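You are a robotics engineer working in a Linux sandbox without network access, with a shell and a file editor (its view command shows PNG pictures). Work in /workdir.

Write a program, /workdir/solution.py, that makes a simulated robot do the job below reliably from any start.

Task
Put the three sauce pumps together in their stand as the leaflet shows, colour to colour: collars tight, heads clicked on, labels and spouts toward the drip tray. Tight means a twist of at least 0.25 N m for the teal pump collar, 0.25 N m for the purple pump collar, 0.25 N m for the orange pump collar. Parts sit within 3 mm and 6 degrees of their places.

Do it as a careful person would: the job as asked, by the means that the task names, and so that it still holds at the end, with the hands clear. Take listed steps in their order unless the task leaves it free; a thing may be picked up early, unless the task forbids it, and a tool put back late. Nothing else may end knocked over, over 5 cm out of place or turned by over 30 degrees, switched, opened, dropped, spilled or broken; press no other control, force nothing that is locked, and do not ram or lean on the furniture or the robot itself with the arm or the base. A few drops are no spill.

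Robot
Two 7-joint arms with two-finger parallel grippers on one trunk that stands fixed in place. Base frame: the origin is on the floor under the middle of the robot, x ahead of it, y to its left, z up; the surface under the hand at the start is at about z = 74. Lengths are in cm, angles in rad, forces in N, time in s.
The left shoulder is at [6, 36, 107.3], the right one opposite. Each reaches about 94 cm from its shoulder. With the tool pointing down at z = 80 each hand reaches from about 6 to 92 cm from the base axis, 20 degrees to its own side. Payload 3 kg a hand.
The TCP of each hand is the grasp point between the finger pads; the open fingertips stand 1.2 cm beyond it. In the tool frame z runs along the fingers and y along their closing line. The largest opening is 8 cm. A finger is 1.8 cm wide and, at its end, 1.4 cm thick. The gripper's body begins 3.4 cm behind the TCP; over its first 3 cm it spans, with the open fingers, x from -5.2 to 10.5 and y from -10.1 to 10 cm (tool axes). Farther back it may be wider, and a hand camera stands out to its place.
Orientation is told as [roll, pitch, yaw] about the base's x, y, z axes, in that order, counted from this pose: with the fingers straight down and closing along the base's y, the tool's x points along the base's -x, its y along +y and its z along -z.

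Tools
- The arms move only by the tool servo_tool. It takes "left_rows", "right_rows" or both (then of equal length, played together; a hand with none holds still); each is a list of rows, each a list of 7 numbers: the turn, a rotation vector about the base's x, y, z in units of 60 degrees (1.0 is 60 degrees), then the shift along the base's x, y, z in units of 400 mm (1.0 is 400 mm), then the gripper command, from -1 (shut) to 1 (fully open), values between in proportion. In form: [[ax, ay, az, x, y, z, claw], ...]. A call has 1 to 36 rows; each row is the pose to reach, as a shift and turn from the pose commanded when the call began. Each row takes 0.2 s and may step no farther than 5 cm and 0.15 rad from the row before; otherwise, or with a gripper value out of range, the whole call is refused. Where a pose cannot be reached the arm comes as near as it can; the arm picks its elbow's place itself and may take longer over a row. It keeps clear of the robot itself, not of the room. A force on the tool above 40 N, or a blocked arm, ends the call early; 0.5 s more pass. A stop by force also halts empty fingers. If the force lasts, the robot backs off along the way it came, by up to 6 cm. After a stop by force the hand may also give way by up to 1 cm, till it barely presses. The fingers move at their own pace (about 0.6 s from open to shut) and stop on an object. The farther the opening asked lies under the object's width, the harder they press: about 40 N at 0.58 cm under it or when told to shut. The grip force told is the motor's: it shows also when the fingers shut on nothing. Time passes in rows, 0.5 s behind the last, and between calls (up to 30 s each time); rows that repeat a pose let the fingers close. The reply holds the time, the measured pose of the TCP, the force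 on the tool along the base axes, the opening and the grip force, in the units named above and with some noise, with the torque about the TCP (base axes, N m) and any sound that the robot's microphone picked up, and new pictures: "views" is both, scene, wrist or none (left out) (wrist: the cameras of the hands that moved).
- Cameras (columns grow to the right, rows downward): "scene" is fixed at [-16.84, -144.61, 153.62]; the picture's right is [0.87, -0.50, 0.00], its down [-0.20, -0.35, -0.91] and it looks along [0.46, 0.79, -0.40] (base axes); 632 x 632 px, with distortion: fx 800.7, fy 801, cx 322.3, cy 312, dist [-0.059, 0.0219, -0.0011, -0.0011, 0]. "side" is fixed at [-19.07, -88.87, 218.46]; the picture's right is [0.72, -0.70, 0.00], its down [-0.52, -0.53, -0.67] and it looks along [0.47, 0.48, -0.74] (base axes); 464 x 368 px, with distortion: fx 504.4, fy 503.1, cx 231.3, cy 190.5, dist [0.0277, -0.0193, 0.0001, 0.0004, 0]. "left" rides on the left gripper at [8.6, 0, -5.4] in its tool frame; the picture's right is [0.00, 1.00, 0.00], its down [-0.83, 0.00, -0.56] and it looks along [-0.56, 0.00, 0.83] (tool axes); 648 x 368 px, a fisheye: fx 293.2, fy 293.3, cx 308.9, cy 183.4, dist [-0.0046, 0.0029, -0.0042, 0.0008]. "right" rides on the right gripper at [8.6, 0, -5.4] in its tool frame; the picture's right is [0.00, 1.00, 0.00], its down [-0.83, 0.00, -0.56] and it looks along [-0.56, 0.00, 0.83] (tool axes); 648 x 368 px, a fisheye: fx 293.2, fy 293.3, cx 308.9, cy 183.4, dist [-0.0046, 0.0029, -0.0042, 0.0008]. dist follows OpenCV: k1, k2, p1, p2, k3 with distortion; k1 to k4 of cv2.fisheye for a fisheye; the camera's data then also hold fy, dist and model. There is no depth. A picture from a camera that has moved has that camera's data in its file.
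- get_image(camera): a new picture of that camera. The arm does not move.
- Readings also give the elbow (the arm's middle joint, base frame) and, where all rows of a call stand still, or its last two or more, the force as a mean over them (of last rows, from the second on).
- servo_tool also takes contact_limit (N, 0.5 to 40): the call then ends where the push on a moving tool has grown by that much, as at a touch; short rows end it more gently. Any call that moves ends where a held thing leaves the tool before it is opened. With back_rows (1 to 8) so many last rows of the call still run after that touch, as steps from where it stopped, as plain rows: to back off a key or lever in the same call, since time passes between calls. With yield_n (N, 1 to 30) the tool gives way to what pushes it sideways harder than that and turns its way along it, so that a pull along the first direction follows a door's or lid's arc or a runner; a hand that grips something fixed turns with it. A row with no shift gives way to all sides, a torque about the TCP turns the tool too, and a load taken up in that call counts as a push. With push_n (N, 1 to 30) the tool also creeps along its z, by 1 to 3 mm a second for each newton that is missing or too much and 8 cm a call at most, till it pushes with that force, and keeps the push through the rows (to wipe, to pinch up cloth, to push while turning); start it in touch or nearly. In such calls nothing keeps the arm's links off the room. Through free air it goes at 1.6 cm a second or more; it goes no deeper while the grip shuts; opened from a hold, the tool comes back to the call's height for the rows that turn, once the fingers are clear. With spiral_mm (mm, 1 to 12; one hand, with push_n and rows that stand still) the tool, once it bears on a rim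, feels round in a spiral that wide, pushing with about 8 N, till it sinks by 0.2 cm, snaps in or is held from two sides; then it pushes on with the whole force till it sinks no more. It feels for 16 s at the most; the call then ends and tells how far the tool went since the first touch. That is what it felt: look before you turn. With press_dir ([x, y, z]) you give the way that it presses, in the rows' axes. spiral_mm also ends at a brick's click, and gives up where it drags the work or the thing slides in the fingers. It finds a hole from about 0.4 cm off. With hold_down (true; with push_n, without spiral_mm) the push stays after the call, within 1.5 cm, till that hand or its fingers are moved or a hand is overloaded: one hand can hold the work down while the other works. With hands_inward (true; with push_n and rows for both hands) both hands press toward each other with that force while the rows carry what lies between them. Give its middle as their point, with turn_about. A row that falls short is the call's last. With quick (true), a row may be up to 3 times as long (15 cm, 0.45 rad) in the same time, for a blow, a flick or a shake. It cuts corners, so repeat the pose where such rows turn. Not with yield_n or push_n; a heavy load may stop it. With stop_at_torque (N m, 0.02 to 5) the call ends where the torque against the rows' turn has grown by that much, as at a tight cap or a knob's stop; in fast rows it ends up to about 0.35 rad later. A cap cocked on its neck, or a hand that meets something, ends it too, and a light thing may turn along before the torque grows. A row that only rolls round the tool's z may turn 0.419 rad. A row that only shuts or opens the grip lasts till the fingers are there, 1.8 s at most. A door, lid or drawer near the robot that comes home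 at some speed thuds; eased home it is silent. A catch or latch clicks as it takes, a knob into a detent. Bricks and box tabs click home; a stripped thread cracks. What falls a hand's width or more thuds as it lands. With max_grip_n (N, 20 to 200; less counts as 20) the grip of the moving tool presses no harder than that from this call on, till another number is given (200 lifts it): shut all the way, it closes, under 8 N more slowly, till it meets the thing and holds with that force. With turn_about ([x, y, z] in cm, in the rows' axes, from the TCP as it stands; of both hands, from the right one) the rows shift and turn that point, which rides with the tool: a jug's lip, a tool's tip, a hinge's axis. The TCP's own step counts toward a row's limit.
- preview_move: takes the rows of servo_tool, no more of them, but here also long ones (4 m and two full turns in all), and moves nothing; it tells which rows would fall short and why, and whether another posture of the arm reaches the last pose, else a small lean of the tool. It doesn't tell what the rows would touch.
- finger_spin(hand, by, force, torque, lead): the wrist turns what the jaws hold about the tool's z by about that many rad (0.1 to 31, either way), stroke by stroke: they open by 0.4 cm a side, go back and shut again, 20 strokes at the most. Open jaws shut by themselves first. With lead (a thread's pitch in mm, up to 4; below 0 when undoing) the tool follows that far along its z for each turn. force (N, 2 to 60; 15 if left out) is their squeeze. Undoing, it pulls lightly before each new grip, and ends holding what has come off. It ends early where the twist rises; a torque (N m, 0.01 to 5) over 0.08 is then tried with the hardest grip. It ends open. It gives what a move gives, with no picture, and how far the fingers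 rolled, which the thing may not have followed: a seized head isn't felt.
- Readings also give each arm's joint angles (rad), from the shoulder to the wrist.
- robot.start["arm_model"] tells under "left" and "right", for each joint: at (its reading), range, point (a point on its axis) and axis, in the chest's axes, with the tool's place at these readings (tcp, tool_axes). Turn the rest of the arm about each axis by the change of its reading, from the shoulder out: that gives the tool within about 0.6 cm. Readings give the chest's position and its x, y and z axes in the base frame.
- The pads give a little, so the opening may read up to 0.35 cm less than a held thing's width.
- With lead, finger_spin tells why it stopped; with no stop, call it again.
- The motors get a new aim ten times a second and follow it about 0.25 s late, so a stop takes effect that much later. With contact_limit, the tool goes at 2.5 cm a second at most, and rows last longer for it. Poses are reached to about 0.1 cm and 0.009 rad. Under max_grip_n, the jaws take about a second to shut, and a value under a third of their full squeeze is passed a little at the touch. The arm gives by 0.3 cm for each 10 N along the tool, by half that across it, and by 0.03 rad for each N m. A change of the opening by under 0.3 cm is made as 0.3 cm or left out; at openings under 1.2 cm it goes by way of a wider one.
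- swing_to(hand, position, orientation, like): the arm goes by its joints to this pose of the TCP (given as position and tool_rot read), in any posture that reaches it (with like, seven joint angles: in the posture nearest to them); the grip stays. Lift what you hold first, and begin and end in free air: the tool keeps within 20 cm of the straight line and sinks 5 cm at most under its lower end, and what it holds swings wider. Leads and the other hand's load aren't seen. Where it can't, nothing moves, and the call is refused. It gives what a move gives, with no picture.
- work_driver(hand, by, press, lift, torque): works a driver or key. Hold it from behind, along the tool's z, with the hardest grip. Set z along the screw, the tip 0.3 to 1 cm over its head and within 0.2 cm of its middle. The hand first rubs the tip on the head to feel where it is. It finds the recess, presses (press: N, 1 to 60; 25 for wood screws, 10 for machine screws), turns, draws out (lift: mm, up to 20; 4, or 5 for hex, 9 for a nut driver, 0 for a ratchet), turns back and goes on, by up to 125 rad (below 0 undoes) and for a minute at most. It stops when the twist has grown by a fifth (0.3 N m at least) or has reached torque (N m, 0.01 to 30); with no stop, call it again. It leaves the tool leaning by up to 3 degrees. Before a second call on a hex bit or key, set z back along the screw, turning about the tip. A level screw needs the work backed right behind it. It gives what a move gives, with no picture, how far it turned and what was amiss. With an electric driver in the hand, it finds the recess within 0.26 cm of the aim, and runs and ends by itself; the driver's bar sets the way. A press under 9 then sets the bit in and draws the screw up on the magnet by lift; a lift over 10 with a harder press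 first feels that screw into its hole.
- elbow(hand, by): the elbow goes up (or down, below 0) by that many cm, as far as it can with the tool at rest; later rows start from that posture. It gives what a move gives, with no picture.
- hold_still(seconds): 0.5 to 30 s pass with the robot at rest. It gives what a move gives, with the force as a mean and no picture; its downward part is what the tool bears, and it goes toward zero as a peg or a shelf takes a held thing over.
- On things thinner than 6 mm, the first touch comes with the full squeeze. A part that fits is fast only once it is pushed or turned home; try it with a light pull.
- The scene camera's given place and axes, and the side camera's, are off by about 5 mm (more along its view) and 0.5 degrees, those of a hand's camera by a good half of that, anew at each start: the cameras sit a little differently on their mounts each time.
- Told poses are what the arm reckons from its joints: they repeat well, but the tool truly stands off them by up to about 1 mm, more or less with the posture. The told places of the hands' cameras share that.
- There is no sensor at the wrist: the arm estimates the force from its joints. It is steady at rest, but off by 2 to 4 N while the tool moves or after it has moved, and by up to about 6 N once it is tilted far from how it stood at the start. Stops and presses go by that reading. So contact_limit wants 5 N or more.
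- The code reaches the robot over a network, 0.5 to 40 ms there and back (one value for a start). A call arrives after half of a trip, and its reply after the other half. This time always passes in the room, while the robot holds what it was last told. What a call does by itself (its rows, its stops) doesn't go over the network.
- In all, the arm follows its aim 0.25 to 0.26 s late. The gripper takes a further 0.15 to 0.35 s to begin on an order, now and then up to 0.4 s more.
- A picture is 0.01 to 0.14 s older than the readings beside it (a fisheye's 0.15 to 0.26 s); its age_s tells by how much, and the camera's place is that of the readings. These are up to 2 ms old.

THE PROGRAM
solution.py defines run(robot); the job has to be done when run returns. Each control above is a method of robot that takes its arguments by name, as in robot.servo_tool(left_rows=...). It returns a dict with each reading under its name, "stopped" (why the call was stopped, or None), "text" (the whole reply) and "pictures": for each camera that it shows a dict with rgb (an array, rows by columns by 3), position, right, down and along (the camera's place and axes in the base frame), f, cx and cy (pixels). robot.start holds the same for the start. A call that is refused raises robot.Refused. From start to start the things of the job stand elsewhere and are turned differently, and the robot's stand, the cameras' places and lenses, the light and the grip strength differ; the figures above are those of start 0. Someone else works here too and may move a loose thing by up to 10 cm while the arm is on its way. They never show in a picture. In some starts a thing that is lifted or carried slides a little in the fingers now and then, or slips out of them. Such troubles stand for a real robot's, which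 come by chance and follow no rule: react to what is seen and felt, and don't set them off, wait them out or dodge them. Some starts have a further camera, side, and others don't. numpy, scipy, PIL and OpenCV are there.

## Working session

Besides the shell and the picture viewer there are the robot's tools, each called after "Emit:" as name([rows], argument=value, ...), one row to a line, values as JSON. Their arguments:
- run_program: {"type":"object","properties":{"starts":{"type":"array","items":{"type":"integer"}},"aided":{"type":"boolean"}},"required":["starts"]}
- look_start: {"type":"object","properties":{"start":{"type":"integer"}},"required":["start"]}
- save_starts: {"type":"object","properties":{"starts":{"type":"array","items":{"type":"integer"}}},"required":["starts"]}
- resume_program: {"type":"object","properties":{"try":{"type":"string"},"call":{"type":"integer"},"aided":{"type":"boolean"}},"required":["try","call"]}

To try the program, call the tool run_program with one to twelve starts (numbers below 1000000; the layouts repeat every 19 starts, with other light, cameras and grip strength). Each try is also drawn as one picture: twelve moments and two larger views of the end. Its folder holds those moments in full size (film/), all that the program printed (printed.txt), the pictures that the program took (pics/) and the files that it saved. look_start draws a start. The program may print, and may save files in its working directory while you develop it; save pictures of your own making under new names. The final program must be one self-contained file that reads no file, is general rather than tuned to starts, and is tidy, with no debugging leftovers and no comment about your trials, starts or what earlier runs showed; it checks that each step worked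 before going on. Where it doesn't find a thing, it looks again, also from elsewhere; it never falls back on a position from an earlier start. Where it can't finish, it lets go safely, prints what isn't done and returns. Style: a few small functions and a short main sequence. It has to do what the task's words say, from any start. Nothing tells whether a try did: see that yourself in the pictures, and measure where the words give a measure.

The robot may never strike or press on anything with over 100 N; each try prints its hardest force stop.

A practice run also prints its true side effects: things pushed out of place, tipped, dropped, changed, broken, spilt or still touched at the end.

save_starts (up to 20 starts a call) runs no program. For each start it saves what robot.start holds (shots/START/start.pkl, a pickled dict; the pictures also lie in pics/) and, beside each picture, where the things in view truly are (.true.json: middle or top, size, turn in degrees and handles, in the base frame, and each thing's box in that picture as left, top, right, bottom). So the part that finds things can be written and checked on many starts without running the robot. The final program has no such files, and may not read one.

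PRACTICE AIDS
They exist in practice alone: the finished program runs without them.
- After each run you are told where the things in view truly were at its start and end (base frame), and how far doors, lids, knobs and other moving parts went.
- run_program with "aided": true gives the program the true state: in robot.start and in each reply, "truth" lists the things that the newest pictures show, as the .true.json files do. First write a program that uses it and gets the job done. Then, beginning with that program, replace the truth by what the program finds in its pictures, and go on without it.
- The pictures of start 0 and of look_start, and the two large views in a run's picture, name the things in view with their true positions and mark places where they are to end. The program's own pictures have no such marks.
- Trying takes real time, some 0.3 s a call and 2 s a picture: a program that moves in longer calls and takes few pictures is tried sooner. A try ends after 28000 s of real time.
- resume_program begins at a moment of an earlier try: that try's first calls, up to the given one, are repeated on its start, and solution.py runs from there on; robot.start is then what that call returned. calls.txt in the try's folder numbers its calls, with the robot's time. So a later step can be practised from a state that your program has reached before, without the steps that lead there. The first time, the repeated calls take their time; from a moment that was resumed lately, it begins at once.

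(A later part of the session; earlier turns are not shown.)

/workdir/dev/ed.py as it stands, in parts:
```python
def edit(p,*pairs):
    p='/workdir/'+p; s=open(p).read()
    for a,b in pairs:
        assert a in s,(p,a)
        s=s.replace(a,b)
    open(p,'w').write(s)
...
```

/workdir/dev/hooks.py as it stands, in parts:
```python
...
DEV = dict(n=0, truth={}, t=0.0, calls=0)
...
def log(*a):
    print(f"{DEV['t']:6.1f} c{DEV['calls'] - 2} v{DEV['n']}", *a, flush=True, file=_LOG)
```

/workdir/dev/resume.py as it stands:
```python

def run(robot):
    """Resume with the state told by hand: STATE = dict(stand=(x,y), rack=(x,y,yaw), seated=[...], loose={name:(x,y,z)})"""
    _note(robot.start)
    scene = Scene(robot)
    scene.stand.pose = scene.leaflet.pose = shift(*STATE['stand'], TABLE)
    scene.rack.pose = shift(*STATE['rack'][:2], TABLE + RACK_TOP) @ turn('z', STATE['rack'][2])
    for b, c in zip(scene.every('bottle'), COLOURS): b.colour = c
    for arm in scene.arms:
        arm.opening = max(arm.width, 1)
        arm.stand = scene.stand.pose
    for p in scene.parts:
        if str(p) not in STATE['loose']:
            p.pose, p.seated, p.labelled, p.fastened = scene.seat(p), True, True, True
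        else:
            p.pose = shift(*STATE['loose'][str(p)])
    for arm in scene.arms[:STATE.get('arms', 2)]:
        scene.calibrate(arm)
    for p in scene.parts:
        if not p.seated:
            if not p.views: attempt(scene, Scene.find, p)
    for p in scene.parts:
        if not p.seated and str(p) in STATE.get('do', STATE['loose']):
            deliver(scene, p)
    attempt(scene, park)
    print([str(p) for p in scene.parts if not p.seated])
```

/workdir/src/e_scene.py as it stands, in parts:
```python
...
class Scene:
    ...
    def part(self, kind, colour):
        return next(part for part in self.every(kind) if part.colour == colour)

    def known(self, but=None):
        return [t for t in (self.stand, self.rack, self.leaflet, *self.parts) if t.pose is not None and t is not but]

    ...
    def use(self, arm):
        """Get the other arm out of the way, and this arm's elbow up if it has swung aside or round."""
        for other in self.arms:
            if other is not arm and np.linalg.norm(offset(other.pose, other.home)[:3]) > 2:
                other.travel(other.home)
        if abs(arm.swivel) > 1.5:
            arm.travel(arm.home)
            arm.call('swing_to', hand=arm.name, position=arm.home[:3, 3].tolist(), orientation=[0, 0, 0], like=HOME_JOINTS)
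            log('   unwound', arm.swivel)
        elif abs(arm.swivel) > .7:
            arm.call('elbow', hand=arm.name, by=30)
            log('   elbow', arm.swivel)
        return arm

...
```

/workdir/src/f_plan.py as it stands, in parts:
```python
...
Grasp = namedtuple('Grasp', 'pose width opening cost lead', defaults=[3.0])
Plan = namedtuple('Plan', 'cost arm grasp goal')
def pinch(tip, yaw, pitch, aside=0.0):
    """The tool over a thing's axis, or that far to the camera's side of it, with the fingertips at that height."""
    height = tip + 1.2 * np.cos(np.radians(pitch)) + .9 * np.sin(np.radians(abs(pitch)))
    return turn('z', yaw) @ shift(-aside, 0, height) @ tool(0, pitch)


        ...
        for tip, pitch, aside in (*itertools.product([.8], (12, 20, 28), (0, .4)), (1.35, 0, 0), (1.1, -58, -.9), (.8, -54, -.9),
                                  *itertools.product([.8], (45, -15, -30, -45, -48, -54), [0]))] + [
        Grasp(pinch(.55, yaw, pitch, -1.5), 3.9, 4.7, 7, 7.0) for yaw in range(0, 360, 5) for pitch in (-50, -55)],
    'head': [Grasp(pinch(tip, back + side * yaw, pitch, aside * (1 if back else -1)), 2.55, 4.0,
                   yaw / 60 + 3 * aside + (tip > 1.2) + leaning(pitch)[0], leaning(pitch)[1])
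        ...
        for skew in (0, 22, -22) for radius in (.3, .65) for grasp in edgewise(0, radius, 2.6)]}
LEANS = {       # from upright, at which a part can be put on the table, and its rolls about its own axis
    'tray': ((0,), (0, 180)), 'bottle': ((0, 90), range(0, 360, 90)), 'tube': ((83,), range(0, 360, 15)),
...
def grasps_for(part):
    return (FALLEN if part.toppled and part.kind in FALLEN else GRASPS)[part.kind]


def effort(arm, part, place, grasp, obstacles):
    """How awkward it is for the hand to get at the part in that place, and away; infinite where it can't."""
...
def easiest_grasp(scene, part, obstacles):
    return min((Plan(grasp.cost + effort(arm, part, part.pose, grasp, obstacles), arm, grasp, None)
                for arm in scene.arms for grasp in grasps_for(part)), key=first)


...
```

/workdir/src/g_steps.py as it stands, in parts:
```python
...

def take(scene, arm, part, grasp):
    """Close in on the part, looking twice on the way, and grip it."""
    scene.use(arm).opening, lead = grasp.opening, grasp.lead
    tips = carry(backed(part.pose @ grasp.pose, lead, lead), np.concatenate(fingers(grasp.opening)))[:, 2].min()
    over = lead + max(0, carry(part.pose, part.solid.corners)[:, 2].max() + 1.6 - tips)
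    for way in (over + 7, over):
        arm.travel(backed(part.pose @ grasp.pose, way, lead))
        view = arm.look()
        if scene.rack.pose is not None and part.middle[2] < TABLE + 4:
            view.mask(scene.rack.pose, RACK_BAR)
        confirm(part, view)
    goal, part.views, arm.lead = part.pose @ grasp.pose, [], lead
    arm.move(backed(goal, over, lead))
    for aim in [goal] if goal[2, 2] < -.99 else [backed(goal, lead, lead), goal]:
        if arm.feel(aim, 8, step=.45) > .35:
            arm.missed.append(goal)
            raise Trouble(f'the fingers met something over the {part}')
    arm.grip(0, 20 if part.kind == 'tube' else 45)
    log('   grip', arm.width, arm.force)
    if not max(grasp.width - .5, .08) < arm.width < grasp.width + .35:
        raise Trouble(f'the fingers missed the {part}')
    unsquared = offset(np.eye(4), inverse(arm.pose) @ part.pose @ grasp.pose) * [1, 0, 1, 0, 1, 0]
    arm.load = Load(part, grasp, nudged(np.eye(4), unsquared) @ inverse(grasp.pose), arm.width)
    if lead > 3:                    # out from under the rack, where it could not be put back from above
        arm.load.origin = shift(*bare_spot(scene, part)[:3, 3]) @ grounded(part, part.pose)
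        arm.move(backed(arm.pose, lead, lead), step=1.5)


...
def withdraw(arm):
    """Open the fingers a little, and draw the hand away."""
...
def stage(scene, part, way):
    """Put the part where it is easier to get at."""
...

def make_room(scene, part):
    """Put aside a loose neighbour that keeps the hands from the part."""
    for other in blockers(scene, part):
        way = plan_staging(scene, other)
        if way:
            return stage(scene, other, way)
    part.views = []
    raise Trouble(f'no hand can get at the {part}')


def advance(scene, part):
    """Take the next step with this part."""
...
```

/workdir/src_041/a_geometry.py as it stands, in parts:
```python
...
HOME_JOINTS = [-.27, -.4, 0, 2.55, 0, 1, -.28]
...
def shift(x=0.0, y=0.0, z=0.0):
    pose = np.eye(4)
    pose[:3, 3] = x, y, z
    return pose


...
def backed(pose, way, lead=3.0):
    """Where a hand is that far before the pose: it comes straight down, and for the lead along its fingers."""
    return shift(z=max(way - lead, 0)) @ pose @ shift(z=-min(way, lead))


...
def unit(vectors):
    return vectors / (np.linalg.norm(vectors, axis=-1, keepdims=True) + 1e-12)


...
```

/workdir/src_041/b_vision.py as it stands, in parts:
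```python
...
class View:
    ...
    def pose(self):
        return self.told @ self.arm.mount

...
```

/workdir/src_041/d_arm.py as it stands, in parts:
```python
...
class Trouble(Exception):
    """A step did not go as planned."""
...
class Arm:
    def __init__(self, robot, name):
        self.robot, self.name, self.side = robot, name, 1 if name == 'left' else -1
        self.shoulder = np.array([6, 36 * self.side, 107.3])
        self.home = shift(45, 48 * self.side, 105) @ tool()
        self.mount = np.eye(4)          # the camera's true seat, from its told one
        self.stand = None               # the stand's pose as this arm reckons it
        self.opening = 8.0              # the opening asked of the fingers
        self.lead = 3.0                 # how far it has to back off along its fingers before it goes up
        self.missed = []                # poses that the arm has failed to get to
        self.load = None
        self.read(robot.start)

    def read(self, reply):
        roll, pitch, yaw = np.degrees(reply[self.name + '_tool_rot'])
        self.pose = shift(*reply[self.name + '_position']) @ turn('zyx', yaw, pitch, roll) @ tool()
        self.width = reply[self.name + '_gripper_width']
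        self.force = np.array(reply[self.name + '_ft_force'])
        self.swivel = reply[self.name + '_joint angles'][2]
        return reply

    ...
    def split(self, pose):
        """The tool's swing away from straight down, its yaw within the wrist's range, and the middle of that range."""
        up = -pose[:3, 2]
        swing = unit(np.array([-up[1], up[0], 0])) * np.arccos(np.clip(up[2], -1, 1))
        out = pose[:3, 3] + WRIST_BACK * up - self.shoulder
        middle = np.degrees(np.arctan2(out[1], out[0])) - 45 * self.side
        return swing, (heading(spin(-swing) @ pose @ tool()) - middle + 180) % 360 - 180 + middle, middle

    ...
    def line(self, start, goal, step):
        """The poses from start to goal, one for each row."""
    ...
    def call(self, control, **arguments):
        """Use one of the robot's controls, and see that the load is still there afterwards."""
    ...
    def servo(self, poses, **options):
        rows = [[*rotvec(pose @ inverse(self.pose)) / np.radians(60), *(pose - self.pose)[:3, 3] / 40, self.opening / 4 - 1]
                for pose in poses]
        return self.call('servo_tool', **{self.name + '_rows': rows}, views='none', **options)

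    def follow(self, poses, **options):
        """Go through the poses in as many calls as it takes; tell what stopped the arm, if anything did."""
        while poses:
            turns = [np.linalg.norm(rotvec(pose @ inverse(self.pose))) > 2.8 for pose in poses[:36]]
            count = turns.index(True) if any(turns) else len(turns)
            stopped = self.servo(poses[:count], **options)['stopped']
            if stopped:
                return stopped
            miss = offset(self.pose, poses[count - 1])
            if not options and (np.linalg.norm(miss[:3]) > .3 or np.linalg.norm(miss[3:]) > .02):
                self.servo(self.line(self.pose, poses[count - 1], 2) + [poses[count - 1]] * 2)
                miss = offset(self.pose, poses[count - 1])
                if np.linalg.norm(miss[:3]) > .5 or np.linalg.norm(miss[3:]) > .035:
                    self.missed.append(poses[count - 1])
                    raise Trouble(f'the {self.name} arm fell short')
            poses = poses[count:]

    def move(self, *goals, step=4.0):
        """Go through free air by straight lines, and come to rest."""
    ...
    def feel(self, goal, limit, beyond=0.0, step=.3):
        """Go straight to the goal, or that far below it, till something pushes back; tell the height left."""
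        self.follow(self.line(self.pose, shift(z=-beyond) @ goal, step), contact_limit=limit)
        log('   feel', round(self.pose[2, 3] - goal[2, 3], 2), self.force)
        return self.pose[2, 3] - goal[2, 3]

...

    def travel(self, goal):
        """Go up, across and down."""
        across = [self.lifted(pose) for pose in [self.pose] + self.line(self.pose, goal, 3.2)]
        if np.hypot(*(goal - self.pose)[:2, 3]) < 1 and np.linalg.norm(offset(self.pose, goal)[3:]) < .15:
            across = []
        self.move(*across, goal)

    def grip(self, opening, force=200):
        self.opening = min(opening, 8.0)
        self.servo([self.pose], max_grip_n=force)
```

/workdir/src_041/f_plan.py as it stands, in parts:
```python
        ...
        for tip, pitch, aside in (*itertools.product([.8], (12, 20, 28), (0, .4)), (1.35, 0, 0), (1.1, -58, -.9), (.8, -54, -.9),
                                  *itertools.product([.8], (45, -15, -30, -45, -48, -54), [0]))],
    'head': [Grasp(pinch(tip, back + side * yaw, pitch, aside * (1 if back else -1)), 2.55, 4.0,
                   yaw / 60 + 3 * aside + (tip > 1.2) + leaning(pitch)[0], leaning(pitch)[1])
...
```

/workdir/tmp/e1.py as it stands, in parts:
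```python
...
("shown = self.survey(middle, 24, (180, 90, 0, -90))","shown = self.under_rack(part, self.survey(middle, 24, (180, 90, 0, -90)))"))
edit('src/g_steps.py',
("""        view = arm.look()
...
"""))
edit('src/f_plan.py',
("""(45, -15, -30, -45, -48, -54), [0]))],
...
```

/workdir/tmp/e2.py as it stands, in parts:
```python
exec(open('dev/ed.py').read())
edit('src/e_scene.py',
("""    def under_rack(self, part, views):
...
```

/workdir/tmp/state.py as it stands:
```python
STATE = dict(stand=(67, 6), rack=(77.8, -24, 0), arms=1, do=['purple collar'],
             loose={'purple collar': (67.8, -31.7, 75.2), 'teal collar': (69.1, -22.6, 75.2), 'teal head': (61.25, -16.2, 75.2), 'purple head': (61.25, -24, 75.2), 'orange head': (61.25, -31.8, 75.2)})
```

View /workdir/runs/042_start188/film.png

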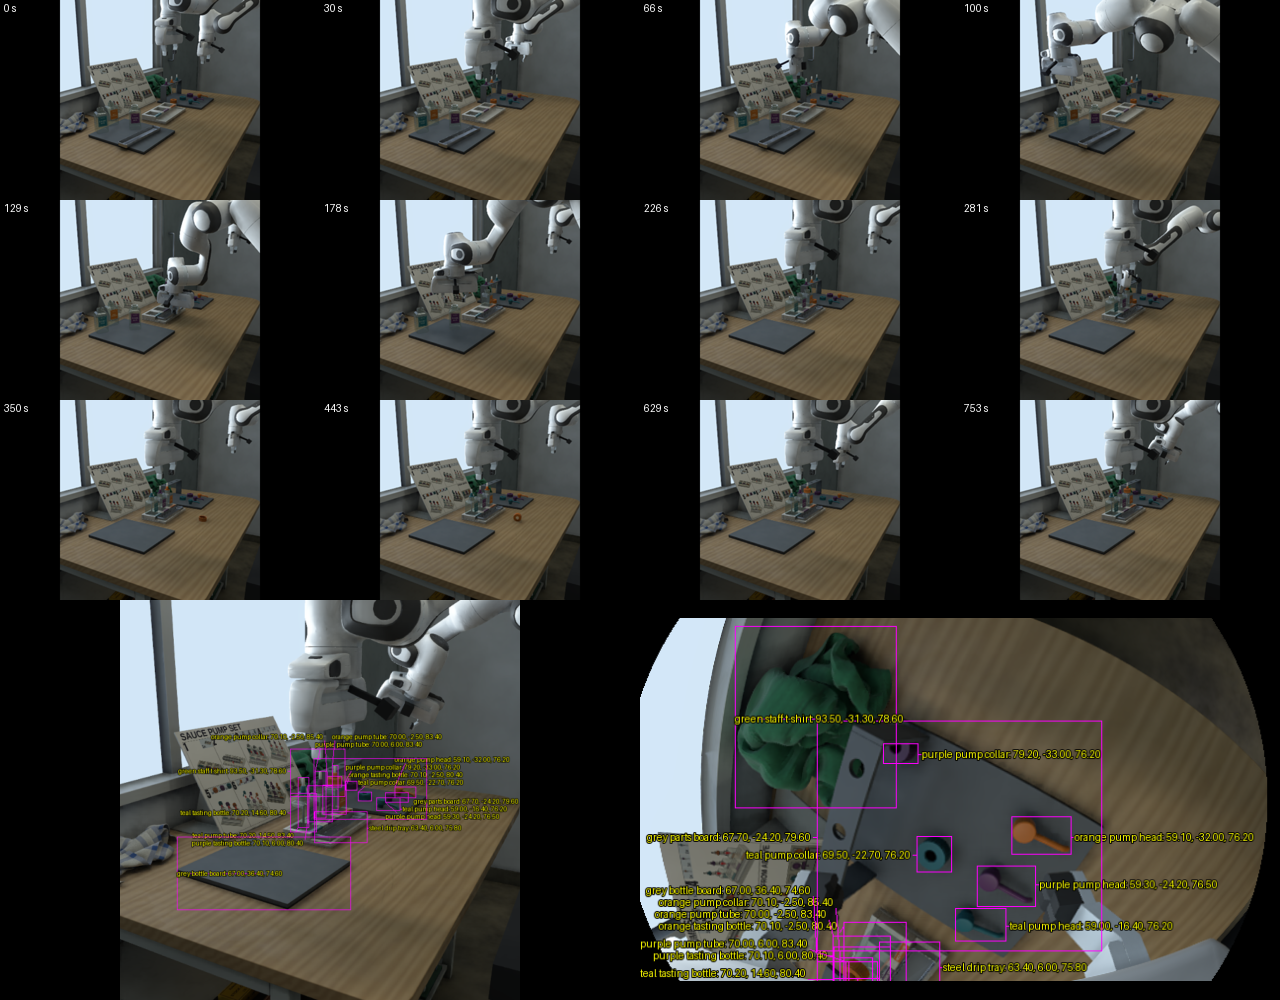

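```bash
cd /workdir && export OMP_NUM_THREADS=1 OPENBLAS_NUM_THREADS=1 && cat > tmp/e3.py <<'E'
exec(open('dev/ed.py').read())
edit('src/f_plan.py',
("""(45, -15, -30, -45, -48, -54), [0]))] + [
        Grasp(pinch(.55, yaw, pitch, -1.5), 3.9, 4.7, 7, 7.0) for yaw in range(0, 360, 5) for pitch in (-50, -55)],
""","""(45, -15, -30, -45, -48, -54), [0]))],
"""),
("""LEANS = {""","""DRAGS = [       # with the fingertips on top of a collar that they can't get round
    Grasp(pinch(2.15, yaw, pitch, aside), 0, .4, 20 - 2 * aside, 7.0)
    for yaw in range(0, 360, 15) for pitch in (-45, -50, -55) for aside in (-.45, -1, -1.5)]
LEANS = {"""),
("""    return min((Plan(grasp.cost + effort(arm, part, part.pose, grasp, obstacles), arm, grasp, None)
                for arm in scene.arms for grasp in grasps_for(part)), key=first)
""","""    grasps = grasps_for(part) + (DRAGS if part.kind == 'collar' and not part.toppled else [])
    return min((Plan(grasp.cost + effort(arm, part, part.pose, grasp, obstacles), arm, grasp, None)
                for arm in scene.arms for grasp in grasps), key=first)
"""))
edit('src/g_steps.py',
('''def take(scene, arm, part, grasp):
    """Close in on the part, looking twice on the way, and grip it."""
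''','''def approach(scene, arm, part, grasp):
    """Bring the fingers to the part, looking twice on the way."""
'''),
("""            raise Trouble(f'the fingers met something over the {part}')
    arm.grip(""",'''            raise Trouble(f'the fingers met something over the {part}')


def take(scene, arm, part, grasp):
    approach(scene, arm, part, grasp)
    arm.grip('''),
("""    if lead > 3:                    # out from""","""    if grasp.lead > 3:              # out from"""),
("arm.move(backed(arm.pose, lead, lead), step=1.5)","arm.move(backed(arm.pose, grasp.lead, grasp.lead), step=1.5)"),
('''def make_room(scene, part):
    """Put aside a loose neighbour that keeps the hands from the part."""
''','''def drag_out(scene, part, way):
    """Draw a collar out from under the rack, with the fingertips on its top."""
    arm = way.arm
    log('drag', part, way.arm.name, round(way.cost, 1), way.arm.split(part.pose @ way.grasp.pose)[:2], way.grasp.pose[:3, 3])
    approach(scene, arm, part, way.grasp)
    arm.feel(arm.pose, 5, .7)
    pull = shift(*-6 * unit(arm.pose[:2, 2]))
    arm.servo(arm.line(arm.pose, pull @ arm.pose, .5), push_n=6, press_dir=[0, 0, -1])
    log('   dragged', arm.pose[:3, 3], arm.force)
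    part.pose = pull @ part.pose
    withdraw(arm)


def make_room(scene, part):
    """Put aside a loose neighbour that keeps the hands from the part, or draw the part out to where they get at it."""
'''),
("""            return stage(scene, other, way)
    part.views = []
""","""            return stage(scene, other, way)
    way = easiest_grasp(scene, part, scene.known(part))
    if way.cost < np.inf and not way.grasp.width:
        return drag_out(scene, part, way)
    part.views = []
"""))
edit('src/d_arm.py',
("""        self.load = None
        self.read(robot.start)
""","""        self.wound = False              # whether its joints may be at their ends
        self.load = None
        self.read(robot.start)
"""),
("""                    self.missed.append(poses[count - 1])
""","""                    self.missed.append(poses[count - 1])
                    self.wound = True
"""),
('''    def travel(self, goal):
        """Go up, across and down."""
''','''    def unwind(self):
        """Rise as far as the posture allows, and go home by the joints."""
        self.wound = False
        self.servo(self.line(self.pose, shift(z=max(0, self.home[2, 3] - self.pose[2, 3])) @ self.pose, 3))
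        self.call('swing_to', hand=self.name, position=self.home[:3, 3].tolist(), orientation=[0, 0, 0], like=HOME_JOINTS)
        log('   unwound', self.swivel)

    def travel(self, goal):
        """Go up, across and down."""
        if self.wound:
            self.unwind()
'''))
edit('src/e_scene.py',
("""            arm.call('swing_to', hand=arm.name, position=arm.home[:3, 3].tolist(), orientation=[0, 0, 0], like=HOME_JOINTS)
            log('   unwound', arm.swivel)
""","""            arm.unwind()
"""),
("log('   elbow', arm.swivel)","log('   elbow', arm.swivel, DEV['reply'][arm.name + '_joint angles'])"))
E
python tmp/e3.py && ./build.sh dev/hooks.py dev/resume.py tmp/state.py
```

```text
1594 solution.py
```

Emit:
resume_program(try="041_start188", call=259, aided=true)

```text
start 188: the program ran to its end; ended at 1569 s after 551 calls; force stops 0; side effects: none; picture: runs/043_start188/film.png
truly, at the start (base frame, cm): teal tasting bottle middle [79.6, 42.0, 80.6], turned -123.0 degrees; teal pump tube middle [77.8, -31.8, 82.8], turned 90.0 degrees; purple tasting bottle middle [69.0, 31.5, 80.6], turned -142.0 degrees; purple pump tube middle [77.8, -16.2, 82.8], turned 90.0 degrees; orange tasting bottle middle [81.2, 32.8, 80.6], turned -114.0 degrees; orange pump tube middle [77.8, -24.0, 82.8], turned 90.0 degrees; steel drip tray middle [61.1, 39.1, 76.0], turned 82.0 degrees; teal pump collar middle [69.1, -22.6, 76.2], turned 44.0 degrees; teal pump head middle [58.9, -16.2, 76.5], turned -90.0 degrees; purple pump collar middle [67.8, -31.7, 76.2], turned 8.0 degrees; purple pump head middle [58.9, -24.0, 76.5], turned -90.0 degrees; orange pump collar middle [71.3, -13.5, 76.2], turned 87.0 degrees; orange pump head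 middle [58.9, -31.8, 76.5], turned -90.0 degrees; grey parts board middle [67.3, -24.0, 79.6], turned -90.0 degrees; pump stand middle [67.0, 6.0, 75.5], turned -90.0 degrees; grey bottle board middle [67.0, 36.4, 74.6], turned -93.0 degrees
truly, at the end (base frame, cm): teal tasting bottle middle [70.2, 14.6, 80.4], turned -90.0 degrees; teal pump tube middle [70.2, 14.5, 83.4], turned 123.0 degrees; purple tasting bottle middle [70.1, 6.0, 80.4], turned -91.0 degrees; purple pump tube middle [70.1, 6.0, 83.4], turned 104.0 degrees; orange tasting bottle middle [70.1, -2.5, 80.4], turned -92.0 degrees; orange pump tube middle [70.0, -2.6, 83.4], turned 109.0 degrees; steel drip tray middle [63.4, 6.0, 75.8], turned 89.0 degrees; teal pump collar middle [69.1, -22.6, 76.2], turned 44.0 degrees; teal pump head middle [58.9, -16.2, 76.5], turned -90.0 degrees; purple pump collar middle [70.1, 6.0, 85.4], turned -163.0 degrees; purple pump head middle [58.9, -24.0, 76.5], turned -90.0 degrees; orange pump collar middle [70.1, -2.5, 85.4], turned 21.0 degrees; orange pump head middle [57.5, -31.6, 76.2], turned -92.0 degrees; grey bottle board middle [67.0, 36.4, 74.6], turned -93.0 degrees; grey parts board middle [67.3, -24.0, 79.6], turned -90.0 degrees
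['purple collar', 'teal collar', 'orange head', 'purple head', 'teal head']
```

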